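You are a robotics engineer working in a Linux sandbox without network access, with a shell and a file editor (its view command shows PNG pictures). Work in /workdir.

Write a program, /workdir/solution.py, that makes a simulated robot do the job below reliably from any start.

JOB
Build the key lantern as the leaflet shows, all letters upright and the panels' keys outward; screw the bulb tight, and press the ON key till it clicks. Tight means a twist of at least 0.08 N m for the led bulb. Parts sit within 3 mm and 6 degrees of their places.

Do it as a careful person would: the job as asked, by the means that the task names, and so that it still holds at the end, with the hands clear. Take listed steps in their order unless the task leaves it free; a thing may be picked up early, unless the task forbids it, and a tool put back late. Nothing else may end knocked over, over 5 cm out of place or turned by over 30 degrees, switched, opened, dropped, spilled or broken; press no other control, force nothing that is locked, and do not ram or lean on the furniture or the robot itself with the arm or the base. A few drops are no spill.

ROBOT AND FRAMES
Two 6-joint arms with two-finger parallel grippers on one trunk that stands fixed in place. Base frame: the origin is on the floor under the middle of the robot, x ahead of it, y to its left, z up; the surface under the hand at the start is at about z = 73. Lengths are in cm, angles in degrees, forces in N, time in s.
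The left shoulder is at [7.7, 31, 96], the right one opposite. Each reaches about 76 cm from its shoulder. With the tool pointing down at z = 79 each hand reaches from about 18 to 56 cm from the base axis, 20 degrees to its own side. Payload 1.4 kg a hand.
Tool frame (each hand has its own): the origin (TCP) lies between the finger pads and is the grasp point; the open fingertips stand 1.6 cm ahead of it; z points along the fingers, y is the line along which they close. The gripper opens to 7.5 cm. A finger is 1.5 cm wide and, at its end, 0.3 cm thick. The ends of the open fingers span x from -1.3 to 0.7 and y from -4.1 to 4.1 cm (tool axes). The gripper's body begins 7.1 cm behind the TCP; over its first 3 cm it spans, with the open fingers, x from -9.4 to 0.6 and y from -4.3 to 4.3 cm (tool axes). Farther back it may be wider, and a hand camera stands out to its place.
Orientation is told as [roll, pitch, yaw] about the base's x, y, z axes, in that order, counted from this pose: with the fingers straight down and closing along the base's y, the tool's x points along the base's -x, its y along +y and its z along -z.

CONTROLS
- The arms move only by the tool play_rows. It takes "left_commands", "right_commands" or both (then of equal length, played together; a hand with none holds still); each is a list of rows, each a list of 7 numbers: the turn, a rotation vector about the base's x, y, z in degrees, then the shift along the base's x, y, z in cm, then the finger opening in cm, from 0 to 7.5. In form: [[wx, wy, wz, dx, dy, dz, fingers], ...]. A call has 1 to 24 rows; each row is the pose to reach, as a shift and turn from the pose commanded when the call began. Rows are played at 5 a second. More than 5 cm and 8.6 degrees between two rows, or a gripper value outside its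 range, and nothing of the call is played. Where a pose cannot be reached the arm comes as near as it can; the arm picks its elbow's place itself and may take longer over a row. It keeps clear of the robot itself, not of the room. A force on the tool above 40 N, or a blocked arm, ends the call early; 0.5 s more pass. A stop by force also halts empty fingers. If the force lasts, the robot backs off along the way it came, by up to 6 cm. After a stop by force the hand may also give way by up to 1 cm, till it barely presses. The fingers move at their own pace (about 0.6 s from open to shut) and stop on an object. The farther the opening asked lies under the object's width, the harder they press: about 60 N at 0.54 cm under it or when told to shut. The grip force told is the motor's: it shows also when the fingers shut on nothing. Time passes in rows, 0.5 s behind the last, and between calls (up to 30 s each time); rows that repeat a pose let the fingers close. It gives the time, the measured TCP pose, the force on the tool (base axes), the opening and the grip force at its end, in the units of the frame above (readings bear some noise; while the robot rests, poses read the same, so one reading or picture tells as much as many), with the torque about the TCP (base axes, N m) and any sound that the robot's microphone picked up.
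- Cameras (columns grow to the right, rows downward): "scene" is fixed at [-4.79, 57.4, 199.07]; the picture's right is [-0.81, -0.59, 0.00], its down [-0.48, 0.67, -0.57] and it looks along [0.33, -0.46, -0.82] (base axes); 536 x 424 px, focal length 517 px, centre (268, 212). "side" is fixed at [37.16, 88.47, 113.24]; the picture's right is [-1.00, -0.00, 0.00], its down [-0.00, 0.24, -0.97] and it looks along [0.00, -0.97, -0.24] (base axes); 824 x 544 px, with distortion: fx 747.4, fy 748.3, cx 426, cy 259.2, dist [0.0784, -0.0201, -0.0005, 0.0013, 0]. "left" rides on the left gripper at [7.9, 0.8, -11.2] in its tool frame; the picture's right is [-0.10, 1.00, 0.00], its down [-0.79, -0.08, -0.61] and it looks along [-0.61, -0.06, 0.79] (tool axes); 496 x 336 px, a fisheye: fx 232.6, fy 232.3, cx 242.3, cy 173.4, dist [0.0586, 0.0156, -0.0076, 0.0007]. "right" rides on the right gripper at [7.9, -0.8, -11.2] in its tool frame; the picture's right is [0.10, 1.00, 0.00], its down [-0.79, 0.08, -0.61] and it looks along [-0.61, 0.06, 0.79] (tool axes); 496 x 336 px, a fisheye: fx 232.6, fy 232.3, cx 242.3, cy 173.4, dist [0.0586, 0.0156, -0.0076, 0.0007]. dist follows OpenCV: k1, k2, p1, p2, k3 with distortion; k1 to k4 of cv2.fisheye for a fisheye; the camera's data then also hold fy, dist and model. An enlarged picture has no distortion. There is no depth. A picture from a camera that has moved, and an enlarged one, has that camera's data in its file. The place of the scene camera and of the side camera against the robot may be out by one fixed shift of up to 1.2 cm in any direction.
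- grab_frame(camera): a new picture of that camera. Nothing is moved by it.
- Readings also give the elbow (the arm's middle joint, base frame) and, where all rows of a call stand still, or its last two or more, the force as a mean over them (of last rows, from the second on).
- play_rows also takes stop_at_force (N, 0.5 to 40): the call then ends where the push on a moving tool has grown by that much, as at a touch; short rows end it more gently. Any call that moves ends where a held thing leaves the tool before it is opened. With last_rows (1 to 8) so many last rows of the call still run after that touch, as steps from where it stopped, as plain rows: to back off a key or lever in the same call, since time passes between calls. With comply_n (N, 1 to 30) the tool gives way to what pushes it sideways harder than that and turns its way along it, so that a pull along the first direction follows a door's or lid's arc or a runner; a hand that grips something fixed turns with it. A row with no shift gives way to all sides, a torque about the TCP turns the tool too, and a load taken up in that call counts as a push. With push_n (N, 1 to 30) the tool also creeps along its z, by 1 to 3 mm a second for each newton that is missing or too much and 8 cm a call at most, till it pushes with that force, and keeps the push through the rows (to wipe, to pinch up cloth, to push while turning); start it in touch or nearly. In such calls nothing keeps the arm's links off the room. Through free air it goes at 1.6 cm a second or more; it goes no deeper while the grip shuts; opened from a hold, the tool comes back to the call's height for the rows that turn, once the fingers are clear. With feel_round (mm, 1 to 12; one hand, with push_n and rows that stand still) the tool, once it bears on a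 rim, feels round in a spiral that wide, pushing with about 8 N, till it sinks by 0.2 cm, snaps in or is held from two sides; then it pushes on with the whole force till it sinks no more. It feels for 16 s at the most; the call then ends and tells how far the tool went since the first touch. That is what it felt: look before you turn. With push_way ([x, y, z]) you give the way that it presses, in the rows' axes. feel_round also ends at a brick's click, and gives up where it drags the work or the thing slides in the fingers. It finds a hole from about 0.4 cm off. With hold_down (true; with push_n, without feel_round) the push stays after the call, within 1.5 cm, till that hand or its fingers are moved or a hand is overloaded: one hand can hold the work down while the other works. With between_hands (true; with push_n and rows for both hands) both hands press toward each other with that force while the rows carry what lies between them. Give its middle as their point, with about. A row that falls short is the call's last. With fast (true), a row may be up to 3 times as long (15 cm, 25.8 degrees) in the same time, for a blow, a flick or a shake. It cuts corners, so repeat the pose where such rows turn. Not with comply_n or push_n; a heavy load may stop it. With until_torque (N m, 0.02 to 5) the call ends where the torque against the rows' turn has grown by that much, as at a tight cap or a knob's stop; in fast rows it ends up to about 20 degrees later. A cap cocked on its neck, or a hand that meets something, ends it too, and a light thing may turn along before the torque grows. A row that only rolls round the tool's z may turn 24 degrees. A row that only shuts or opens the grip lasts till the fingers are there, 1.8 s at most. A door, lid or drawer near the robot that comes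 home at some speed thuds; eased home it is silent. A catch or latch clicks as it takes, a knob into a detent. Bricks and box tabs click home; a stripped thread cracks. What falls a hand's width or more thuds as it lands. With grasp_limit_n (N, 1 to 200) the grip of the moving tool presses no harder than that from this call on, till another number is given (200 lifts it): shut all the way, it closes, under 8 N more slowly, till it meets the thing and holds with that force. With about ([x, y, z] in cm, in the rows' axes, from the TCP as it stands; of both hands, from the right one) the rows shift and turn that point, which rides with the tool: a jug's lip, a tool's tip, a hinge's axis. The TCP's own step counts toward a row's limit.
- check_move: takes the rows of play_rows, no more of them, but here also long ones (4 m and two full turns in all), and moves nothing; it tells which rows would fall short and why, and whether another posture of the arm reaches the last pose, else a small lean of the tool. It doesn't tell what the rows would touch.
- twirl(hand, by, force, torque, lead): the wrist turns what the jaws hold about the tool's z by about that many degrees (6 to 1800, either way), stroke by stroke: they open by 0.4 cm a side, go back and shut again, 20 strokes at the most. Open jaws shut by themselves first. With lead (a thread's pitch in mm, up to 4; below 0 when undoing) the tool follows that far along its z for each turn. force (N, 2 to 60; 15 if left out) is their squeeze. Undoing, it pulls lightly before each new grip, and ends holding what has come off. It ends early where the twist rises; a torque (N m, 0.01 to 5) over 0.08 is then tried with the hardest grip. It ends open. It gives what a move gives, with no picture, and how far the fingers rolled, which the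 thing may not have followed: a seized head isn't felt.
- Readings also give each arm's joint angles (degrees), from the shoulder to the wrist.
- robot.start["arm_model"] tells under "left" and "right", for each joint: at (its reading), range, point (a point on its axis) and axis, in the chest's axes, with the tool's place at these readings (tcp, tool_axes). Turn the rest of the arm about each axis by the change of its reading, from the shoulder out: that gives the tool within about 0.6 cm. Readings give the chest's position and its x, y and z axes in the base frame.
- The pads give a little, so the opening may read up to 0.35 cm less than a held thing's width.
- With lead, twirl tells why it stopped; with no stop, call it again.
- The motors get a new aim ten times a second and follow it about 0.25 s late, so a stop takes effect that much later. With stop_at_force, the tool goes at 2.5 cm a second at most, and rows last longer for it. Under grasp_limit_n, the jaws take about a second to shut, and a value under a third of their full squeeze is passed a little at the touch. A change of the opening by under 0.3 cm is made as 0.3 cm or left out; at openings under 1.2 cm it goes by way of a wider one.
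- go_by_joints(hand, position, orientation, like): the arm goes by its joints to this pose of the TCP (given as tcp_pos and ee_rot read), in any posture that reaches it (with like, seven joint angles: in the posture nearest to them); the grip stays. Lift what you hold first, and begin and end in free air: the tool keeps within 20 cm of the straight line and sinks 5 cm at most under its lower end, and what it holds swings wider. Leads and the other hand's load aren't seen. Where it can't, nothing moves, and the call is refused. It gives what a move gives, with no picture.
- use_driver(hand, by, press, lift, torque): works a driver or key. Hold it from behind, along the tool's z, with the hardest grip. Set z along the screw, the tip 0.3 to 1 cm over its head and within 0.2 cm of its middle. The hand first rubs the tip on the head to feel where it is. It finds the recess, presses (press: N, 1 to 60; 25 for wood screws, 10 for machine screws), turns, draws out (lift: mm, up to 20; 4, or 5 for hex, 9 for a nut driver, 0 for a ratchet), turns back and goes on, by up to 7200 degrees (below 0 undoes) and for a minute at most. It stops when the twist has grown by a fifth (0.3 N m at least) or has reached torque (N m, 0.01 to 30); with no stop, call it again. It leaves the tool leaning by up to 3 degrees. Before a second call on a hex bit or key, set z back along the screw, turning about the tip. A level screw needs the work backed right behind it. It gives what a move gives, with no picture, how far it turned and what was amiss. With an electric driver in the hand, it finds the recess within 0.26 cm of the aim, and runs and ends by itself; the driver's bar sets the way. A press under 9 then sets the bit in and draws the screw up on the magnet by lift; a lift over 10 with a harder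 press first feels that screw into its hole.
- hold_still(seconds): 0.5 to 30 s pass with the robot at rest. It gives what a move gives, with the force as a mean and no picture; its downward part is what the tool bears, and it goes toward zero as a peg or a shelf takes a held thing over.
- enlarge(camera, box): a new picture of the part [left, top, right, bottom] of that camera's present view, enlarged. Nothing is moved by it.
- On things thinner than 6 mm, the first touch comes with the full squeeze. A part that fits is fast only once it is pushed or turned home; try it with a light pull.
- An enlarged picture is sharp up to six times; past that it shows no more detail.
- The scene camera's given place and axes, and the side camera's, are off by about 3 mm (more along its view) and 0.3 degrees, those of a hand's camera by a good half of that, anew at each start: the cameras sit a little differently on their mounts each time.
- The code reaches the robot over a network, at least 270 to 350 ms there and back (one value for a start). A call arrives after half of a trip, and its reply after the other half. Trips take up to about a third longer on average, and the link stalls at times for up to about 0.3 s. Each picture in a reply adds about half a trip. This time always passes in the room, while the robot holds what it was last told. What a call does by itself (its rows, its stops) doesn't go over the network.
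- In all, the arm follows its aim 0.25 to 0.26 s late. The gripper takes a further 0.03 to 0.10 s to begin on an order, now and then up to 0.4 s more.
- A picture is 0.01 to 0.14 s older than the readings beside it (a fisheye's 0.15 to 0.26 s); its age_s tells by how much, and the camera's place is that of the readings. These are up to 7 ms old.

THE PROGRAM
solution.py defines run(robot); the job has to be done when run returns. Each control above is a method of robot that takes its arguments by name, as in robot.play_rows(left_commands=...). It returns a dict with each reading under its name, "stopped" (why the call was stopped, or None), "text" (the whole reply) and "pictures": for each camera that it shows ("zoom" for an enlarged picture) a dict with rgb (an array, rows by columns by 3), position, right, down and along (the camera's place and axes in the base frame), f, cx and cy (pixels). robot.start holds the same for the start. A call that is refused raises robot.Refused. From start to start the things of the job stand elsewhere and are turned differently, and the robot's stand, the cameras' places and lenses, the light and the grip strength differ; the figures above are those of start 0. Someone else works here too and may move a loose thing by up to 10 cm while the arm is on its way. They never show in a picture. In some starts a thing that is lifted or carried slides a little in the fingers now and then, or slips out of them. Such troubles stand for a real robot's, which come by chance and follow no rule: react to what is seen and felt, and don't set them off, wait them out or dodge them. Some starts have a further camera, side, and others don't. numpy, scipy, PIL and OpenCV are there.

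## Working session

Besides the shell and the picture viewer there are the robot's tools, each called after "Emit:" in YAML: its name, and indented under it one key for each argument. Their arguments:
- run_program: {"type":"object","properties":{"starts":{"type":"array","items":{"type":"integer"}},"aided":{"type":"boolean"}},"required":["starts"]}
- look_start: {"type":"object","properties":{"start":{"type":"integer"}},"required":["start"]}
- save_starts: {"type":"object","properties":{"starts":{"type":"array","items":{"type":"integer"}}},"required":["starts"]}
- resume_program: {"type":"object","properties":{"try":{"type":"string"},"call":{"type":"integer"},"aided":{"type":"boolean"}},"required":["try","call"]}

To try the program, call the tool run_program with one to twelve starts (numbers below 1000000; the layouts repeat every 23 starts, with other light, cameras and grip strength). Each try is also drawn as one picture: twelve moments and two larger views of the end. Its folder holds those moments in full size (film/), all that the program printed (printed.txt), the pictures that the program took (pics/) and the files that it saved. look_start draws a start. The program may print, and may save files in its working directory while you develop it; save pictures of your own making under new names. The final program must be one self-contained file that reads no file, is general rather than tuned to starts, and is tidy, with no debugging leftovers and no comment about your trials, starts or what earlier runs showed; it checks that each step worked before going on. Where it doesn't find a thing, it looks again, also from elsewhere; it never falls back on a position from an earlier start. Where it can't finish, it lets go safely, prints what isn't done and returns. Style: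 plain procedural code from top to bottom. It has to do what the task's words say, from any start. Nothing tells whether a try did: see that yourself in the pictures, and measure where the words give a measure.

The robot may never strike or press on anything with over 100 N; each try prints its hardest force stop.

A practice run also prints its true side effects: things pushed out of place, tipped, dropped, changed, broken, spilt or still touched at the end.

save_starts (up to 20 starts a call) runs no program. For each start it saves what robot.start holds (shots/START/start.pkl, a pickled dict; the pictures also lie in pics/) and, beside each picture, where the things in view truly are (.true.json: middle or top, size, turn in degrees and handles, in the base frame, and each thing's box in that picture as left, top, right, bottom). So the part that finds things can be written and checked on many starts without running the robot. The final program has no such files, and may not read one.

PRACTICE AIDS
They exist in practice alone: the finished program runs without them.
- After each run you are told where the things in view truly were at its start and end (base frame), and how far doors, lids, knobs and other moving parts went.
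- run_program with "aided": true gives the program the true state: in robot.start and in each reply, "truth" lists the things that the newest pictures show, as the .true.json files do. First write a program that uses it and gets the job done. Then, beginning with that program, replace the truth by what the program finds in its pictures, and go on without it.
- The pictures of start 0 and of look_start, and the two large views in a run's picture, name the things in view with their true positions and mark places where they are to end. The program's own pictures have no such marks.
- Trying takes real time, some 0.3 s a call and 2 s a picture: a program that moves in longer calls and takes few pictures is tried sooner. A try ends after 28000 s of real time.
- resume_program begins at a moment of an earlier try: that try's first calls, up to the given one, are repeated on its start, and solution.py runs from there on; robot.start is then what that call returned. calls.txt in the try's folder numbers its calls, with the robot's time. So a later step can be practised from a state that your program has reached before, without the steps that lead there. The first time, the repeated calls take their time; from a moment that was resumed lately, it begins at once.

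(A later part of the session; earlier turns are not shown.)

Emit:
run_program:
  starts: [400,401,402,403,404,405,406,407,408,409,410,411]
  aided: true

```text
start 400: the program ran to its end; ended at 734 s after 373 calls; force stops 0; side effects: none; picture: runs/043_start400/film.png
truly, at the start (base frame, cm): lantern plinth middle [41.3, -20.2, 75.7], turned -66.0 degrees; frosted tube middle [51.2, -0.1, 77.9], turned 77.0 degrees; corner post middle [47.9, -38.1, 81.1], turned 90.0 degrees; corner post middle [47.9, -43.7, 81.1], turned 0.0 degrees; corner post middle [47.9, -49.3, 81.1], turned 90.0 degrees; corner post middle [47.9, -54.9, 81.1], turned -180.0 degrees; cream key panel middle [32.0, 14.9, 79.4], turned -94.0 degrees; red key panel middle [37.4, 14.5, 79.4], turned -94.0 degrees; cream key panel middle [48.1, 13.8, 79.4], turned -94.0 degrees; red key panel middle [42.8, 14.1, 79.4], turned -94.0 degrees; top frame middle [36.1, -39.0, 74.5], turned -177.0 degrees; lantern roof middle [27.3, -57.6, 75.5], turned -146.0 degrees; led bulb middle [43.8, 1.4, 75.3], turned -47.0 degrees; red keycap middle [43.9, -48.8, 74.6], turned 3.0 degrees; post board middle [39.2, -46.5, 74.5], turned -90.0 degrees; panel board middle [40.4, 9.3, 74.9], turned -94.0 degrees
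truly, at the end (base frame, cm): lantern plinth middle [33.4, -13.2, 75.7], turned -13.0 degrees; frosted tube middle [33.8, -11.6, 80.2], turned 48.0 degrees; corner post middle [20.4, -20.6, 73.9], turned -17.0 degrees; corner post middle [47.9, -43.7, 81.1], turned 0.0 degrees; corner post middle [47.9, -49.3, 81.1], turned 90.0 degrees; corner post middle [47.9, -54.9, 81.1], turned -180.0 degrees; cream key panel middle [32.0, 14.9, 79.4], turned -94.0 degrees; red key panel middle [37.4, 14.5, 79.4], turned -94.0 degrees; cream key panel middle [48.1, 13.8, 79.4], turned -94.0 degrees; red key panel middle [42.8, 14.1, 79.4], turned -94.0 degrees; top frame middle [36.1, -39.0, 74.5], turned -177.0 degrees; lantern roof middle [27.3, -57.6, 75.5], turned -146.0 degrees; led bulb middle [33.7, -11.6, 79.9], turned 123.0 degrees; red keycap middle [31.9, -19.9, 77.4], turned -14.0 degrees; post board middle [39.2, -46.5, 74.5], turned -90.0 degrees
the right arm was stopped: out of reach
cpu 81 placed 3

start 401: the program ran to its end; ended at 1707 s after 822 calls; force stops 0; side effects: none; picture: runs/043_start401/film.png
truly, at the start (base frame, cm): lantern plinth middle [46.1, -9.2, 75.7], turned -33.0 degrees; frosted tube middle [52.9, 15.2, 77.9], turned -97.0 degrees; corner post middle [60.9, -31.4, 81.1], turned 87.0 degrees; corner post middle [60.6, -37.0, 81.1], turned -3.0 degrees; corner post middle [60.3, -42.5, 81.1], turned 87.0 degrees; corner post middle [60.0, -48.1, 81.1], turned 177.0 degrees; cream key panel middle [42.4, 26.3, 79.4], turned -97.0 degrees; red key panel middle [47.7, 25.6, 79.4], turned -97.0 degrees; cream key panel middle [58.4, 24.2, 79.4], turned -97.0 degrees; red key panel middle [53.1, 24.9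, 79.4], turned -97.0 degrees; top frame middle [40.5, -32.4, 74.5], turned -176.0 degrees; lantern roof middle [46.1, -52.2, 75.4], turned 129.0 degrees; led bulb middle [38.8, 13.7, 75.3], turned -140.0 degrees; red keycap middle [55.6, -43.7, 74.6], turned -7.0 degrees; panel board middle [50.4, 20.2, 74.9], turned -97.0 degrees; post board middle [51.8, -39.3, 74.5], turned -93.0 degrees
truly, at the end (base frame, cm): lantern plinth middle [41.0, -4.2, 75.7], turned 88.0 degrees; frosted tube middle [39.4, -4.1, 80.2], turned -127.0 degrees; corner post middle [44.2, -9.3, 81.3], turned 86.0 degrees; corner post middle [34.1, -8.9, 81.4], turned -2.0 degrees; corner post middle [44.5, 0.7, 81.3], turned 178.0 degrees; corner post middle [34.5, 1.1, 81.3], turned -92.0 degrees; cream key panel middle [33.8, -3.9, 81.7], turned -92.0 degrees; red key panel middle [39.2, -9.6, 81.7], turned -2.0 degrees; cream key panel middle [58.4, 24.1, 79.4], turned -98.0 degrees; red key panel middle [48.4, 10.4, 74.8], turned 164.0 degrees; top frame middle [40.5, -32.4, 74.5], turned -176.0 degrees; lantern roof middle [46.0, -52.2, 75.4], turned 129.0 degrees; led bulb middle [39.4, -4.1, 79.9], turned -157.0 degrees; red keycap middle [47.8, -4.5, 77.4], turned 84.0 degrees; post board middle [51.8, -39.3, 74.5], turned -93.0 degrees
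cannot find the panel 3
cpu 165 placed 9

start 402: the program ran to its end; ended at 1470 s after 724 calls; force stops 0; side effects: none; picture: runs/043_start402/film.png
truly, at the start (base frame, cm): lantern plinth middle [45.0, -8.8, 75.7], turned -117.0 degrees; frosted tube middle [53.7, 13.1, 77.9], turned -44.0 degrees; corner post middle [59.1, -30.2, 81.1], turned 92.0 degrees; corner post middle [59.3, -35.8, 81.1], turned 2.0 degrees; corner post middle [59.5, -41.4, 81.1], turned 92.0 degrees; corner post middle [59.7, -47.0, 81.1], turned -178.0 degrees; cream key panel middle [44.0, 25.1, 79.4], turned -97.0 degrees; red key panel middle [49.3, 24.5, 79.4], turned -97.0 degrees; cream key panel middle [60.1, 23.2, 79.4], turned -97.0 degrees; red key panel middle [54.7, 23.8, 79.4], turned -97.0 degrees; top frame middle [40.1, -30.4, 74.5], turned -124.0 degrees; lantern roof middle [36.4, -51.4, 75.2], turned -10.0 degrees; led bulb middle [42.5, 16.9, 75.6], turned 76.0 degrees; red keycap middle [50.6, -50.5, 74.6], turned -77.0 degrees; post board middle [50.7, -38.9, 74.5], turned -88.0 degrees; panel board middle [52.1, 19.1, 74.9], turned -97.0 degrees
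truly, at the end (base frame, cm): lantern plinth middle [40.0, -4.9, 75.7], turned 85.0 degrees; frosted tube middle [38.4, -4.8, 80.2], turned -42.0 degrees; corner post middle [42.9, -10.2, 81.4], turned 85.0 degrees; corner post middle [33.0, -9.4, 81.3], turned -5.0 degrees; corner post middle [43.8, -0.2, 81.4], turned 175.0 degrees; corner post middle [33.8, 0.6, 81.3], turned -95.0 degrees; cream key panel middle [32.9, -4.3, 81.7], turned -95.0 degrees; red key panel middle [38.8, 0.7, 81.7], turned 175.0 degrees; cream key panel middle [43.8, -5.2, 81.7], turned 85.0 degrees; red key panel middle [37.9, -10.3, 81.7], turned -5.0 degrees; top frame middle [38.3, -4.8, 88.0], turned -95.0 degrees; lantern roof middle [38.3, -4.8, 89.6], turned -95.0 degrees; led bulb middle [38.4, -4.8, 79.9], turned -61.0 degrees; red keycap middle [46.9, -5.5, 77.4], turned 86.0 degrees; post board middle [50.7, -38.9, 74.5], turned -88.0 degrees
cpu 126 placed 13

start 403: the program ran to its end; ended at 881 s after 454 calls; force stops 0; side effects: none; picture: runs/043_start403/film.png
truly, at the start (base frame, cm): lantern plinth middle [50.5, -7.0, 75.7], turned 96.0 degrees; frosted tube middle [44.5, 17.8, 77.9], turned -32.0 degrees; corner post middle [53.5, -25.6, 81.1], turned 90.0 degrees; corner post middle [53.5, -31.2, 81.1], turned 0.0 degrees; corner post middle [53.5, -36.8, 81.1], turned 90.0 degrees; corner post middle [53.5, -42.4, 81.1], turned 180.0 degrees; cream key panel middle [36.7, 28.9, 79.4], turned -95.0 degrees; red key panel middle [42.1, 28.4, 79.4], turned -95.0 degrees; cream key panel middle [52.8, 27.4, 79.4], turned -95.0 degrees; red key panel middle [47.5, 27.9, 79.4], turned -95.0 degrees; top frame middle [35.1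, -23.1, 74.4], turned 92.0 degrees; lantern roof middle [42.8, -45.5, 75.5], turned 13.0 degrees; led bulb middle [43.7, 9.8, 74.7], turned -47.0 degrees; red keycap middle [58.1, -47.9, 73.7], turned -15.0 degrees; panel board middle [45.0, 23.1, 74.9], turned -95.0 degrees; post board middle [44.8, -34.0, 74.5], turned -90.0 degrees
truly, at the end (base frame, cm): lantern plinth middle [36.9, -3.6, 75.7], turned 81.0 degrees; frosted tube middle [35.3, -3.4, 80.2], turned 121.0 degrees; corner post middle [39.5, -9.1, 81.3], turned 81.0 degrees; corner post middle [29.6, -7.5, 81.3], turned -9.0 degrees; corner post middle [41.0, 0.8, 81.3], turned 170.0 degrees; corner post middle [38.9, -5.0, 77.1], turned 134.0 degrees; cream key panel middle [36.7, 28.9, 79.4], turned -95.0 degrees; red key panel middle [42.1, 28.4, 79.4], turned -95.0 degrees; cream key panel middle [52.8, 27.4, 79.4], turned -95.0 degrees; red key panel middle [47.5, 27.9, 79.4], turned -95.0 degrees; top frame middle [35.1, -23.1, 74.4], turned 92.0 degrees; lantern roof middle [42.8, -45.5, 75.5], turned 13.0 degrees; led bulb middle [35.3, -3.4, 79.9], turned 38.0 degrees; red keycap middle [43.7, -4.7, 77.4], turned 81.0 degrees; post board middle [44.8, -34.0, 74.5], turned -90.0 degrees; panel board middle [45.0, 23.1, 74.9], turned -95.0 degrees
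no hand can get at the post 4
cpu 89 placed 6

start 404: the program ran to its end; ended at 1334 s after 639 calls; force stops 0; side effects: lantern post1 on the floor; picture: runs/043_start404/film.png
truly, at the start (base frame, cm): lantern plinth middle [45.8, -7.0, 75.7], turned -112.0 degrees; frosted tube middle [35.5, 25.9, 77.5], turned -92.0 degrees; corner post middle [56.5, -30.4, 81.1], turned 109.0 degrees; corner post middle [58.3, -35.7, 81.1], turned 19.0 degrees; corner post middle [60.2, -41.0, 81.1], turned 109.0 degrees; corner post middle [62.0, -46.3, 81.1], turned -161.0 degrees; cream key panel middle [41.0, 23.0, 79.4], turned -90.0 degrees; red key panel middle [46.4, 23.0, 79.4], turned -90.0 degrees; cream key panel middle [57.2, 23.0, 79.4], turned -90.0 degrees; red key panel middle [51.8, 23.0, 79.4], turned -90.0 degrees; top frame middle [40.0, -39.2, 74.5], turned 26.0 degrees; lantern roof middle [47.3, -57.6, 75.3], turned 147.0 degrees; led bulb middle [41.5, 31.9, 74.4], turned 37.0 degrees; red keycap middle [56.2, -45.1, 74.6], turned -2.0 degrees; post board middle [51.0, -41.2, 74.5], turned -71.0 degrees
truly, at the end (base frame, cm): lantern plinth middle [40.6, -3.5, 75.7], turned 2.0 degrees; frosted tube middle [40.5, -1.9, 80.2], turned -163.0 degrees; corner post middle [45.7, -6.7, 81.3], turned 92.0 degrees; corner post middle [28.8, -8.8, 0.9], turned -61.0 degrees; corner post middle [60.2, -41.0, 81.1], turned 109.0 degrees; corner post middle [62.0, -46.3, 81.1], turned -161.0 degrees; cream key panel middle [41.0, 23.0, 79.4], turned -90.0 degrees; red key panel middle [46.4, 23.0, 79.4], turned -90.0 degrees; cream key panel middle [57.2, 23.0, 79.4], turned -90.0 degrees; red key panel middle [51.8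, 23.0, 79.4], turned -90.0 degrees; top frame middle [40.0, -39.2, 74.5], turned 26.0 degrees; lantern roof middle [47.3, -57.6, 75.3], turned 147.0 degrees; led bulb middle [40.5, -1.9, 79.9], turned -132.0 degrees; red keycap middle [40.8, -10.4, 77.4], turned -1.0 degrees; post board middle [51.0, -41.2, 74.5], turned -71.0 degrees
cannot find the post 2
cpu 127 placed 4

start 405: the program ran to its end; ended at 2390 s after 1176 calls; force stops 0; side effects: none; picture: runs/043_start405/film.png
truly, at the start (base frame, cm): lantern plinth middle [48.7, -2.9, 75.7], turned 13.0 degrees; frosted tube middle [43.3, 17.3, 77.9], turned 105.0 degrees; corner post middle [53.5, -20.6, 81.1], turned 90.0 degrees; corner post middle [53.5, -26.2, 81.1], turned 0.0 degrees; corner post middle [53.5, -31.8, 81.1], turned 90.0 degrees; corner post middle [53.5, -37.4, 81.1], turned 180.0 degrees; cream key panel middle [35.8, 29.1, 79.4], turned -91.0 degrees; red key panel middle [41.2, 29.0, 79.4], turned -91.0 degrees; cream key panel middle [51.9, 28.7, 79.4], turned -91.0 degrees; red key panel middle [46.5, 28.8, 79.4], turned -91.0 degrees; top frame middle [35.2, -26.5, 74.5], turned 47.0 degrees; lantern roof middle [34.0, -42.8, 75.3], turned 91.0 degrees; led bulb middle [31.6, 18.0, 75.0], turned -161.0 degrees; red keycap middle [59.3, -20.5, 73.9], turned 96.0 degrees; post board middle [44.8, -29.0, 74.5], turned -90.0 degrees; panel board middle [44.4, 23.9, 74.9], turned -91.0 degrees
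truly, at the end (base frame, cm): lantern plinth middle [37.2, -0.3, 75.7], turned 3.0 degrees; frosted tube middle [37.1, 1.4, 80.2], turned 44.0 degrees; corner post middle [41.8, 6.6, 81.3], turned -178.0 degrees; corner post middle [32.4, -4.0, 81.3], turned 3.0 degrees; corner post middle [49.7, -27.6, 74.8], turned 3.0 degrees; corner post middle [42.4, -3.4, 81.3], turned -176.0 degrees; cream key panel middle [35.8, 29.1, 79.4], turned -91.0 degrees; red key panel middle [41.1, 29.0, 79.4], turned -91.0 degrees; cream key panel middle [51.9, 28.7, 79.4], turned -91.0 degrees; red key panel middle [46.5, 28.8, 79.4], turned -91.0 degrees; top frame middle [34.1, -26.8, 74.5], turned 50.0 degrees; lantern roof middle [33.6, -43.1, 75.3], turned 93.0 degrees; led bulb middle [37.1, 1.3, 79.9], turned 110.0 degrees; red keycap middle [37.6, -7.1, 77.4], turned 4.0 degrees; post board middle [43.8, -28.9, 74.5], turned -87.0 degrees; panel board middle [44.4, 23.9, 74.9], turned -91.0 degrees
cannot make out how the post board lies
cpu 228 placed 6

start 406: the program ran to its end; ended at 1419 s after 695 calls; force stops 0; side effects: lantern panel0 on the floor; picture: runs/043_start406/film.png
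truly, at the start (base frame, cm): lantern plinth middle [50.0, -10.5, 75.7], turned 100.0 degrees; frosted tube middle [60.8, 4.6, 75.4], turned 88.0 degrees; corner post middle [57.5, -35.3, 81.1], turned 86.0 degrees; corner post middle [57.1, -40.9, 81.1], turned -4.0 degrees; corner post middle [56.7, -46.5, 81.1], turned 86.0 degrees; corner post middle [56.3, -52.1, 81.1], turned 176.0 degrees; cream key panel middle [37.2, 22.6, 79.4], turned -99.0 degrees; red key panel middle [42.6, 21.8, 79.4], turned -99.0 degrees; cream key panel middle [53.2, 20.2, 79.4], turned -99.0 degrees; red key panel middle [47.9, 21.0, 79.4], turned -99.0 degrees; top frame middle [37.7, -32.8, 74.4], turned -14.0 degrees; lantern roof middle [40.0, -55.5, 75.5], turned 118.0 degrees; led bulb middle [34.5, 7.5, 75.3], turned -95.0 degrees; red keycap middle [49.3, -44.6, 74.6], turned 118.0 degrees; post board middle [48.2, -43.1, 74.5], turned -94.0 degrees; panel board middle [45.1, 16.4, 74.9], turned -99.0 degrees
truly, at the end (base frame, cm): lantern plinth middle [37.8, -8.4, 75.7], turned -5.0 degrees; frosted tube middle [37.9, -6.8, 80.2], turned -14.0 degrees; corner post middle [42.5, -12.3, 81.3], turned 84.0 degrees; corner post middle [32.5, -11.4, 81.3], turned -4.0 degrees; corner post middle [43.4, -2.3, 81.3], turned 175.0 degrees; corner post middle [33.4, -1.4, 81.3], turned -96.0 degrees; cream key panel middle [24.6, -15.5, 0.7], turned -31.0 degrees; red key panel middle [42.5, 21.8, 79.4], turned -99.0 degrees; cream key panel middle [53.2, 20.2, 79.4], turned -99.0 degrees; red key panel middle [47.9, 21.0, 79.4], turned -99.0 degrees; top frame middle [37.7, -32.8, 74.4], turned -14.0 degrees; lantern roof middle [40.0, -55.5, 75.5], turned 119.0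 degrees; led bulb middle [38.0, -6.8, 79.9], turned -109.0 degrees; red keycap middle [37.2, -15.3, 77.4], turned -5.0 degrees; post board middle [48.2, -43.1, 74.5], turned -94.0 degrees
cannot find the panel 1
cpu 130 placed 7

start 407: the program ran to its end; ended at 1539 s after 777 calls; force stops 0; side effects: none; picture: runs/043_start407/film.png
truly, at the start (base frame, cm): lantern plinth middle [49.1, -5.2, 75.7], turned 175.0 degrees; frosted tube middle [42.6, 18.6, 77.9], turned 59.0 degrees; corner post middle [53.5, -25.6, 81.1], turned 90.0 degrees; corner post middle [53.5, -31.2, 81.1], turned 0.0 degrees; corner post middle [53.5, -36.8, 81.1], turned 90.0 degrees; corner post middle [53.5, -42.4, 81.1], turned 180.0 degrees; cream key panel middle [36.7, 29.2, 79.4], turned -93.0 degrees; red key panel middle [42.1, 28.9, 79.4], turned -93.0 degrees; cream key panel middle [52.9, 28.2, 79.4], turned -93.0 degrees; red key panel middle [47.5, 28.5, 79.4], turned -93.0 degrees; top frame middle [36.4, -22.8, 74.5], turned -95.0 degrees; lantern roof middle [33.8, -47.5, 75.4], turned 12.0 degrees; led bulb middle [56.4, 43.0, 74.4], turned -56.0 degrees; red keycap middle [52.8, -48.6, 73.9], turned -77.0 degrees; panel board middle [45.2, 23.7, 74.9], turned -93.0 degrees; post board middle [44.8, -34.0, 74.5], turned -90.0 degrees
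truly, at the end (base frame, cm): lantern plinth middle [37.6, 0.8, 75.7], turned -5.0 degrees; frosted tube middle [37.7, 2.3, 80.2], turned 1.0 degrees; corner post middle [42.3, -3.1, 81.3], turned 84.0 degrees; corner post middle [32.3, -2.1, 81.3], turned -5.0 degrees; corner post middle [43.2, 6.9, 81.3], turned 174.0 degrees; corner post middle [33.3, 7.8, 81.3], turned -95.0 degrees; cream key panel middle [38.2, 7.8, 81.7], turned 175.0 degrees; red key panel middle [43.2, 1.8, 81.7], turned 84.0 degrees; cream key panel middle [37.2, -3.1, 81.7], turned -5.0 degrees; red key panel middle [32.3, 2.9, 81.7], turned -96.0 degrees; top frame middle [37.7, 2.4, 88.0], turned -5.0 degrees; lantern roof middle [37.7, 2.4, 89.5], turned 175.0 degrees; led bulb middle [37.8, 2.3, 79.9], turned -169.0 degrees; red keycap middle [37.0, -6.1, 77.4], turned -6.0 degrees; post board middle [44.8, -34.0, 74.5], turned -90.0 degrees; panel board middle [45.2, 23.7, 74.9], turned -93.0 degrees
cpu 146 placed 13

start 408: the program ran to its end; ended at 1603 s after 780 calls; force stops 0; side effects: none; picture: runs/043_start408/film.png
truly, at the start (base frame, cm): lantern plinth middle [47.5, -3.8, 75.7], turned -137.0 degrees; frosted tube middle [53.6, 18.8, 77.9], turned 98.0 degrees; corner post middle [53.3, -23.4, 81.1], turned 101.0 degrees; corner post middle [54.4, -28.9, 81.1], turned 11.0 degrees; corner post middle [55.5, -34.4, 81.1], turned 101.0 degrees; corner post middle [56.6, -39.9, 81.1], turned -169.0 degrees; cream key panel middle [37.4, 33.4, 79.4], turned -106.0 degrees; red key panel middle [42.6, 31.9, 79.4], turned -106.0 degrees; cream key panel middle [53.0, 28.8, 79.4], turned -106.0 degrees; red key panel middle [47.8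, 30.4, 79.4], turned -106.0 degrees; top frame middle [36.4, -25.2, 74.5], turned 11.0 degrees; lantern roof middle [32.9, -47.3, 75.1], turned -9.0 degrees; led bulb middle [32.6, 19.0, 75.3], turned -57.0 degrees; red keycap middle [50.2, -25.7, 74.6], turned -62.0 degrees; post board middle [46.4, -33.3, 74.5], turned -79.0 degrees; panel board middle [44.4, 26.1, 74.9], turned -106.0 degrees
truly, at the end (base frame, cm): lantern plinth middle [35.3, 1.2, 75.7], turned -179.0 degrees; frosted tube middle [35.3, -0.4, 80.2], turned 78.0 degrees; corner post middle [40.4, -5.3, 81.3], turned 91.0 degrees; corner post middle [30.4, -5.5, 81.3], turned 1.0 degrees; corner post middle [40.2, 4.7, 81.4], turned -179.0 degrees; corner post middle [30.2, 4.5, 81.3], turned -89.0 degrees; cream key panel middle [35.1, 5.1, 81.7], turned -179.0 degrees; red key panel middle [40.8, -0.2, 81.7], turned 91.0 degrees; cream key panel middle [52.9, 28.9, 79.4], turned -106.0 degrees; red key panel middle [29.5, 17.3, 74.6], turned -109.0 degrees; top frame middle [36.4, -25.2, 74.5], turned 11.0 degrees; lantern roof middle [32.9, -47.3, 75.1], turned -9.0 degrees; led bulb middle [35.3, -0.4, 79.9], turned -101.0 degrees; red keycap middle [35.1, 8.1, 77.4], turned -179.0 degrees; post board middle [46.4, -33.3, 74.5], turned -79.0 degrees; panel board middle [44.4, 26.2, 74.9], turned -106.0 degrees
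cannot find the panel 3
cpu 140 placed 9

start 409: the program ran to its end; ended at 1615 s after 785 calls; force stops 0; side effects: none; picture: runs/043_start409/film.png
truly, at the start (base frame, cm): lantern plinth middle [47.0, 4.5, 75.7], turned -138.0 degrees; frosted tube middle [46.5, 23.8, 77.9], turned -128.0 degrees; corner post middle [52.4, -16.4, 81.1], turned 87.0 degrees; corner post middle [52.1, -22.0, 81.1], turned -3.0 degrees; corner post middle [51.9, -27.6, 81.1], turned 87.0 degrees; corner post middle [51.6, -33.2, 81.1], turned 177.0 degrees; cream key panel middle [38.5, 40.3, 79.4], turned -89.0 degrees; red key panel middle [43.9, 40.4, 79.4], turned -89.0 degrees; cream key panel middle [54.7, 40.5, 79.4], turned -89.0 degrees; red key panel middle [49.3, 40.4, 79.4], turned -89.0 degrees; top frame middle [41.5, -16.3, 74.5], turned -175.0 degrees; lantern roof middle [31.3, -35.7, 75.5], turned -47.0 degrees; led bulb middle [32.2, 17.1, 74.4], turned 13.0 degrees; red keycap middle [43.8, -38.6, 73.9], turned 96.0 degrees; panel board middle [47.3, 35.4, 74.9], turned -89.0 degrees; post board middle [43.3, -24.4, 74.5], turned -93.0 degrees
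truly, at the end (base frame, cm): lantern plinth middle [36.5, 2.5, 75.7], turned 84.0 degrees; frosted tube middle [34.9, 2.7, 80.2], turned -170.0 degrees; corner post middle [40.4, 7.2, 81.3], turned 174.0 degrees; corner post middle [29.4, -1.8, 81.3], turned -6.0 degrees; corner post middle [39.3, -2.8, 81.3], turned 84.0 degrees; corner post middle [30.4, 8.2, 81.4], turned -96.0 degrees; cream key panel middle [29.4, 3.3, 81.7], turned -96.0 degrees; red key panel middle [35.4, 8.2, 81.7], turned 174.0 degrees; cream key panel middle [48.6, 27.8, 74.8], turned -68.0 degrees; red key panel middle [34.3, -2.8, 81.7], turned -6.0 degrees; top frame middle [41.5, -16.3, 74.5], turned -175.0 degrees; lantern roof middle [31.3, -35.7, 75.5], turned -47.0 degrees; led bulb middle [34.9, 2.7, 79.9], turned -42.0 degrees; red keycap middle [43.3, 1.9, 77.4], turned 84.0 degrees; panel board middle [47.3, 35.4, 74.9], turned -89.0 degrees; post board middle [43.3, -24.4, 74.5], turned -93.0 degrees
cannot find the panel 4
cpu 152 placed 10

start 410: the program ran to its end; ended at 1290 s after 630 calls; force stops 0; side effects: none; picture: runs/043_start410/film.png
truly, at the start (base frame, cm): lantern plinth middle [50.1, -12.6, 75.7], turned -2.0 degrees; frosted tube middle [55.1, 6.1, 77.9], turned -34.0 degrees; corner post middle [54.1, -34.9, 81.1], turned 96.0 degrees; corner post middle [54.6, -40.5, 81.1], turned 6.0 degrees; corner post middle [55.2, -46.1, 81.1], turned 96.0 degrees; corner post middle [55.7, -51.6, 81.1], turned -174.0 degrees; cream key panel middle [36.0, 18.0, 79.4], turned -90.0 degrees; red key panel middle [41.4, 18.0, 79.4], turned -90.0 degrees; cream key panel middle [52.2, 18.0, 79.4], turned -90.0 degrees; red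 key panel middle [46.8, 18.0, 79.4], turned -90.0 degrees; top frame middle [42.7, -33.5, 74.5], turned -30.0 degrees; lantern roof middle [44.2, -56.1, 75.5], turned -129.0 degrees; led bulb middle [65.4, 19.3, 74.4], turned -140.0 degrees; red keycap middle [57.7, -55.4, 74.6], turned 161.0 degrees; post board middle [46.2, -44.1, 74.5], turned -84.0 degrees; panel board middle [44.8, 13.0, 74.9], turned -90.0 degrees
truly, at the end (base frame, cm): lantern plinth middle [38.5, -9.6, 75.7], turned 175.0 degrees; frosted tube middle [38.3, -11.1, 80.2], turned -60.0 degrees; corner post middle [42.9, -16.6, 81.3], turned 85.0 degrees; corner post middle [32.9, -15.7, 81.3], turned -5.0 degrees; corner post middle [43.8, -6.6, 81.3], turned 175.0 degrees; corner post middle [33.8, -5.7, 81.3], turned -94.0 degrees; cream key panel middle [31.0, 10.1, 74.3], turned -160.0 degrees; red key panel middle [41.5, 18.0, 79.4], turned -90.0 degrees; cream key panel middle [52.3, 18.0, 79.4], turned -90.0 degrees; red key panel middle [46.9, 18.0, 79.4], turned -90.0 degrees; top frame middle [42.7, -33.5, 74.5], turned -30.0 degrees; lantern roof middle [44.2, -56.1, 75.5], turned -129.0 degrees; led bulb middle [38.4, -11.2, 79.9], turned -132.0 degrees; red keycap middle [39.1, -2.7, 77.4], turned 174.0 degrees; post board middle [46.2, -44.1, 74.5], turned -84.0 degrees
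no hand can get at the panel 1
cpu 159 placed 7

start 411: the program ran to its end; ended at 1442 s after 732 calls; force stops 0; side effects: none; picture: runs/043_start411/film.png
truly, at the start (base frame, cm): lantern plinth middle [50.7, 2.6, 75.7], turned -126.0 degrees; frosted tube middle [55.8, 22.5, 77.9], turned 158.0 degrees; corner post middle [58.2, -19.3, 81.1], turned 94.0 degrees; corner post middle [58.6, -24.9, 81.1], turned 4.0 degrees; corner post middle [59.1, -30.5, 81.1], turned 94.0 degrees; corner post middle [59.5, -36.1, 81.1], turned -176.0 degrees; cream key panel middle [41.3, 36.9, 79.4], turned -90.0 degrees; red key panel middle [46.7, 37.0, 79.4], turned -90.0 degrees; cream key panel middle [57.5, 37.0, 79.4], turned -90.0 degrees; red key panel middle [52.1, 37.0, 79.4], turned -90.0 degrees; top frame middle [45.3, -17.5, 74.5], turned -175.0 degrees; lantern roof middle [42.0, -38.7, 75.5], turned -101.0 degrees; led bulb middle [45.2, 21.7, 75.3], turned 147.0 degrees; red keycap middle [49.9, -31.0, 74.6], turned -178.0 degrees; post board middle [50.2, -28.4, 74.5], turned -86.0 degrees; panel board middle [50.1, 32.0, 74.9], turned -90.0 degrees
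truly, at the end (base frame, cm): lantern plinth middle [42.8, 7.5, 75.7], turned -176.0 degrees; frosted tube middle [42.9, 5.9, 80.2], turned 146.0 degrees; corner post middle [48.2, 1.2, 81.4], turned 94.0 degrees; corner post middle [38.2, 0.5, 81.4], turned 4.0 degrees; corner post middle [47.5, 11.2, 81.4], turned -176.0 degrees; corner post middle [37.6, 10.5, 81.4], turned -86.0 degrees; cream key panel middle [42.5, 11.4, 81.7], turned -176.0 degrees; red key panel middle [48.4, 6.2, 81.7], turned 94.0 degrees; cream key panel middle [43.2, 0.4, 81.7], turned 4.0 degrees; red key panel middle [37.4, 5.5, 81.7], turned -86.0 degrees; top frame middle [42.9, 5.8, 88.0], turned -86.0 degrees; lantern roof middle [42.8, 5.8, 89.6], turned -86.0 degrees; led bulb middle [42.9, 5.9, 79.9], turned 175.0 degrees; red keycap middle [42.3, 14.4, 77.4], turned -179.0 degrees; panel board middle [49.8, 31.8, 74.9], turned -87.0 degrees; post board middle [50.2, -28.4, 74.5], turned -86.0 degrees
cpu 143 placed 13
```

```bash
cd /workdir; for s in 400 401 402 403 405 407 408 409 410 411; do echo "== $s"; grep -E "INJECT|TROUBLE|rescue|meeting|show|crowded" runs/043_start$s/log.txt | cut -c1-150 | head -40; done
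```

```text
== 400
187 c320 t=622 INJECT post 1 [ 15.    21.    28.87 -17.01  88.7 ]
188 c322 t=626 TROUBLE post 1 INJECTED drop
199 c344 t=673 TROUBLE post 1 no hand can get at the post 1
201 c349 t=682 TROUBLE post 1 the right arm was stopped: out of reach
206 c357 t=700 TROUBLE post 1 no hand can get at the post 1
213 c372 t=729 TROUBLE post 1 the right arm was stopped: out of reach
== 401
179 c327 t=656 INJECT post 2 [  8.    19.    46.57 -21.78  87.12]
180 c329 t=660 TROUBLE post 2 INJECTED drop
206 c376 t=748 TROUBLE post 2 no hand can get at the post 2
213 c388 t=771 rescue post 2 ('right', 13, 0, 1, np.float64(3.2), array([0.8, 0. , 1.2]))
222 c400 t=789 meeting post 2 [17.03  0.66  6.78 32.24  5.91 95.14]
223 c404 t=804 show post 2 [ 0.8  31.83  6.91]
224 c404 t=804 meeting post 2 [26.5   5.17  6.64 33.11  0.7  96.67]
287 c512 t=1008 crowded  [0.21 4.   3.37]
291 c515 t=1023 crowded  [0.23 2.76 4.  ]
337 c580 t=1152 INJECT panel 3 [12.   19.   42.4   3.87 95.7 ]
338 c582 t=1156 TROUBLE panel 3 INJECTED drop
373 c664 t=1344 TROUBLE panel 3 cannot find the panel 3
407 c743 t=1521 TROUBLE panel 3 cannot find the panel 3
441 c821 t=1701 TROUBLE panel 3 cannot find the panel 3
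== 402
177 c321 t=637 INJECT post 3 [13.   20.   45.98 -2.6  88.55]
178 c323 t=641 TROUBLE post 3 INJECTED drop
198 c363 t=727 rescue post 3 ('right', 18, 0, 1, np.float64(3.2), array([-0. , -0.8,  4.1]))
206 c373 t=749 meeting post 3 [ 14.1    0.78   6.51  28.44 -14.45  92.83]
207 c377 t=764 show post 3 [ 0.82 17.93  5.59]
208 c377 t=764 meeting post 3 [ 43.13  24.41   1.75  46.68  17.81 101.25]
253 c454 t=914 crowded  [0.09 4.   3.17]
257 c457 t=925 crowded  [0.02 2.79 4.  ]
278 c487 t=983 INJECT panel 2 [ 8.   29.   47.54 17.21 89.73]
279 c489 t=986 TROUBLE panel 2 INJECTED drop
292 c513 t=1036 crowded  [ 0.06 -0.11  2.06]
318 c549 t=1110 TROUBLE panel 3 the panel 3 is not as it was
326 c566 t=1154 rescue panel 3 ('right', 44, 21, 63, np.float64(7.5), array([5.37, 0.  , 5.5 ]))
332 c581 t=1186 meeting panel 3 [ 15.58   0.22   8.42  46.98 -16.59  94.15]
333 c581 t=1186 crowded  [0.08 0.66 3.92]
334 c586 t=1204 show panel 3 [ 0.56 31.74 11.2 ]
335 c586 t=1204 meeting panel 3 [ 40.34  11.52   4.06  43.86 -14.03 104.21]
== 403
 46 c90 t=183 crowded  [0.   4.   0.92]
 55 c102 t=205 crowded  [0.   1.   2.23]
225 c387 t=747 INJECT post 4 [15.   25.   36.76 -2.49 99.51]
226 c389 t=751 TROUBLE post 4 INJECTED drop
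237 c410 t=792 TROUBLE post 4 no hand can get at the post 4
241 c416 t=802 TROUBLE post 4 no hand can get at the post 4
245 c422 t=815 TROUBLE post 4 no hand can get at the post 4
249 c428 t=826 TROUBLE post 4 no hand can get at the post 4
253 c434 t=839 TROUBLE post 4 no hand can get at the post 4
257 c440 t=851 TROUBLE post 4 no hand can get at the post 4
261 c446 t=862 TROUBLE post 4 no hand can get at the post 4
265 c452 t=873 TROUBLE post 4 no hand can get at the post 4
== 405
 48 c91 t=191 crowded  [0.19 4.   1.02]
 50 c94 t=205 TROUBLE keycap the post board has been moved
 51 c94 t=205 crowded  [0.08 0.59 3.84]
 56 c101 t=226 crowded  [0.16 2.91 0.82]
 66 c112 t=250 crowded  [0.08 0.56 2.1 ]
228 c398 t=798 INJECT post 3 [  6.    16.    49.3  -19.84  89.29]
229 c400 t=802 TROUBLE post 3 INJECTED drop
258 c444 t=879 TROUBLE post 4 the post 4 is not as it was
347 c618 t=1229 TROUBLE post 4 cannot find the post board
441 c802 t=1611 TROUBLE post 4 cannot find the post board
632 c1175 t=2383 TROUBLE post 4 cannot make out how the post board lies
== 407
148 c280 t=560 TROUBLE tube the tube is not as it was
274 c471 t=898 INJECT panel 2 [ 5.   21.   42.95 20.41 94.17]
275 c473 t=902 TROUBLE panel 2 INJECTED drop
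287 c492 t=935 crowded  [ 0.02 -0.17  0.87]
290 c494 t=942 crowded  [0.1  4.   3.05]
294 c497 t=952 crowded  [0.1  2.99 4.  ]
311 c519 t=997 TROUBLE panel 3 the panel 3 is not as it was
350 c608 t=1200 rescue panel 3 ('left', 39, 16, 57, np.float64(7.5), array([5.3, 0. , 5.5]))
357 c620 t=1219 meeting panel 3 [18.52  0.08  9.99 28.47 14.92 93.83]
358 c620 t=1219 crowded  [0.04 2.69 2.55]
359 c625 t=1240 show panel 3 [ 0.81 94.22 39.81]
360 c625 t=1240 meeting panel 3 [63.84 31.7   3.77 46.06 -2.82 93.96]
361 c627 t=1249 crowded  [0.08 2.4  3.75]
== 408
326 c534 t=1040 INJECT panel 3 [ 7.   20.   40.3  14.61 95.53]
327 c536 t=1044 TROUBLE panel 3 INJECTED drop
362 c617 t=1224 TROUBLE panel 3 cannot find the panel 3
398 c700 t=1418 TROUBLE panel 3 cannot find the panel 3
432 c779 t=1598 TROUBLE panel 3 cannot find the panel 3
== 409
335 c533 t=1012 INJECT panel 4 [ 6.   37.   51.57 33.23 87.74]
336 c535 t=1016 TROUBLE panel 4 INJECTED drop
371 c619 t=1212 TROUBLE panel 4 cannot find the panel 4
407 c703 t=1417 TROUBLE panel 4 cannot find the panel 4
442 c783 t=1607 TROUBLE panel 4 cannot find the panel 4
== 410
 49 c92 t=187 crowded  [0.   4.   0.21]
 54 c100 t=201 TROUBLE keycap the keycap is not as it was
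 55 c100 t=201 crowded  [0.   0.35 4.  ]
 61 c110 t=229 crowded  [0.   3.55 1.11]
 84 c141 t=296 TROUBLE keycap the keycap is not as it was
 95 c158 t=334 TROUBLE keycap the keycap is not as it was
106 c173 t=376 TROUBLE keycap the keycap is not as it was
114 c182 t=396 TROUBLE keycap the keycap is not as it was
144 c223 t=473 crowded  [0.09 2.47 1.7 ]
178 c272 t=557 crowded  [0.07 3.01 2.32]
181 c280 t=574 crowded  [0.1  2.21 4.  ]
312 c532 t=1034 INJECT panel 1 [  9.    25.    37.6    7.51 100.56]
313 c534 t=1038 TROUBLE panel 1 INJECTED drop
330 c573 t=1131 TROUBLE panel 1 no hand can get at the panel 1
334 c581 t=1153 TROUBLE panel 1 no hand can get at the panel 1
338 c589 t=1175 TROUBLE panel 1 no hand can get at the panel 1
342 c597 t=1197 TROUBLE panel 1 no hand can get at the panel 1
346 c605 t=1219 TROUBLE panel 1 no hand can get at the panel 1
350 c613 t=1242 TROUBLE panel 1 no hand can get at the panel 1
354 c621 t=1264 TROUBLE panel 1 no hand can get at the panel 1
358 c629 t=1285 TROUBLE panel 1 no hand can get at the panel 1
== 411
 40 c70 t=164 TROUBLE plinth the plinth is not as it was
115 c182 t=371 crowded  [0.04 2.26 3.19]
119 c185 t=383 crowded  [0.1  2.76 3.1 ]
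298 c485 t=951 INJECT panel 2 [ 9.   39.   45.1  29.49 90.99]
299 c487 t=955 TROUBLE panel 2 INJECTED drop
309 c507 t=995 TROUBLE panel 2 no hand can get at the panel 2
313 c513 t=1011 rescue panel 2 ('left', 110, 17, 68, np.float64(7.5), array([-3.4 ,  0.  , -0.89]))
314 c513 t=1011 crowded  [0.  3.1 1.4]
320 c528 t=1041 meeting panel 2 [14.41  0.07 10.17 37.32 -1.43 93.16]
321 c528 t=1041 crowded  [0.   1.79 3.74]
322 c533 t=1062 show panel 2 [ 0.76 82.39 51.96]
323 c533 t=1062 meeting panel 2 [135.57 120.82   6.45  39.45  -2.75  93.85]
332 c551 t=1099 meeting panel 2 [20.72  0.14  9.04 39.51 -7.28 96.53]
333 c555 t=1112 show panel 2 [  0.85 106.28  45.7 ]
334 c555 t=1112 meeting panel 2 [ 35.08  11.85   6.65  33.14   6.08 104.14]
369 c613 t=1226 crowded  [0.02 4.   3.25]
373 c616 t=1236 crowded  [0.1  3.13 4.  ]
```

```bash
cd /workdir; sed -n '339,374p' runs/043_start401/log.txt | cut -c1-110; echo; sed -n '328,345p' runs/043_start408/log.txt | cut -c1-110; echo;  sed -n '337,356p' runs/043_start409/log.txt | cut -c1-110; cat dev/w.py
```

```text
338 c582 t=1156 TROUBLE panel 3 INJECTED drop
339 c585 t=1160 refit panel 3 [  0.28  12.   -49.1  -48.45 -36.51]
340 c587 t=1164 refit panel 3 [  0.15   1.   -24.8  -74.9  -40.78]
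341 c590 t=1170 wide left 
342 c592 t=1174 wide left 
343 c594 t=1178 wide left 
344 c596 t=1182 wide left 
345 c599 t=1192 wide right 
346 c601 t=1195 wide right 
347 c603 t=1199 wide right 
348 c605 t=1204 wide right 
349 c608 t=1215 wide left 
350 c610 t=1218 wide left 
351 c612 t=1222 wide left 
352 c614 t=1226 wide left 
353 c617 t=1236 wide right 
354 c619 t=1240 wide right 
355 c621 t=1243 wide right 
356 c623 t=1249 wide right 
357 c627 t=1260 wide left 
358 c629 t=1264 wide left 
359 c631 t=1267 wide left 
360 c633 t=1270 wide left 
361 c637 t=1281 wide right 
362 c639 t=1286 wide right 
363 c641 t=1289 wide right 
364 c643 t=1294 wide right 
365 c648 t=1307 wide left 
366 c650 t=1311 wide left 
367 c652 t=1314 wide left 
368 c654 t=1318 wide left 
369 c658 t=1329 wide right 
370 c660 t=1333 wide right 
371 c662 t=1338 wide right 
372 c664 t=1344 wide right 
373 c664 t=1344 TROUBLE panel 3 cannot find the panel 3

327 c536 t=1044 TROUBLE panel 3 INJECTED drop
328 c539 t=1048 refit panel 3 [  0.34  12.   -44.38 -39.23 -21.35]
329 c541 t=1052 refit panel 3 [  0.46   1.     0.65 -12.56  -2.54]
330 c544 t=1058 wide left 
331 c546 t=1062 wide left 
332 c548 t=1066 wide left 
333 c550 t=1070 wide left 
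334 c553 t=1080 wide right 
335 c555 t=1083 wide right 
336 c557 t=1087 wide right 
337 c559 t=1091 wide right 
338 c562 t=1101 wide left 
339 c564 t=1104 wide left 
340 c566 t=1108 wide left 
341 c568 t=1112 wide left 
342 c571 t=1122 wide right 
343 c573 t=1126 wide right 
344 c575 t=1130 wide right 

336 c535 t=1016 TROUBLE panel 4 INJECTED drop
337 c538 t=1020 refit panel 4 [  0.12  12.   -58.82 -63.51 -57.96]
338 c540 t=1024 refit panel 4 [  0.73  12.   -60.77 -44.15  48.06]
339 c544 t=1032 wide left 
340 c546 t=1036 wide left 
341 c548 t=1040 wide left 
342 c550 t=1045 wide left 
343 c553 t=1056 wide right 
344 c555 t=1059 wide right 
345 c557 t=1063 wide right 
346 c559 t=1067 wide right 
347 c562 t=1077 wide left 
348 c564 t=1080 wide left 
349 c566 t=1084 wide left 
350 c568 t=1089 wide left 
351 c571 t=1099 wide right 
352 c573 t=1103 wide right 
353 c575 t=1106 wide right 
354 c577 t=1111 wide right 
355 c581 t=1122 wide left 
from lib import *
# usage: w.py RUNPREFIX COLS SCALE start:idx ...
ims=[];lab=[];C={}
for a in sys.argv[4:]:
    s,ii=a.split(':'); r=f'{sys.argv[1]}_start{s}'; L=C.setdefault(r,None) or read_log(r); C[r]=L
    for i in ii.split(','):
        n,v,st=L[int(i)][:3]
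        if v is None: continue
        set_state(st); k=float(sys.argv[3])
        ims.append(overlay(remake(v),k=k) if not os.environ.get('RAW') else cv2.resize(v['rgb'],None,fx=k,fy=k,interpolation=cv2.INTER_AREA)); lab.append(f'{s}:{i} {n}')
sheet(ims,int(sys.argv[2]),labels=lab)
```

```bash
cd /workdir/dev; RAW=1 python3 w.py 043 4 0.8 401:339,341,342,344 408:328,330,331,333 409:337,338,340,341
```

```text
(no output)
```

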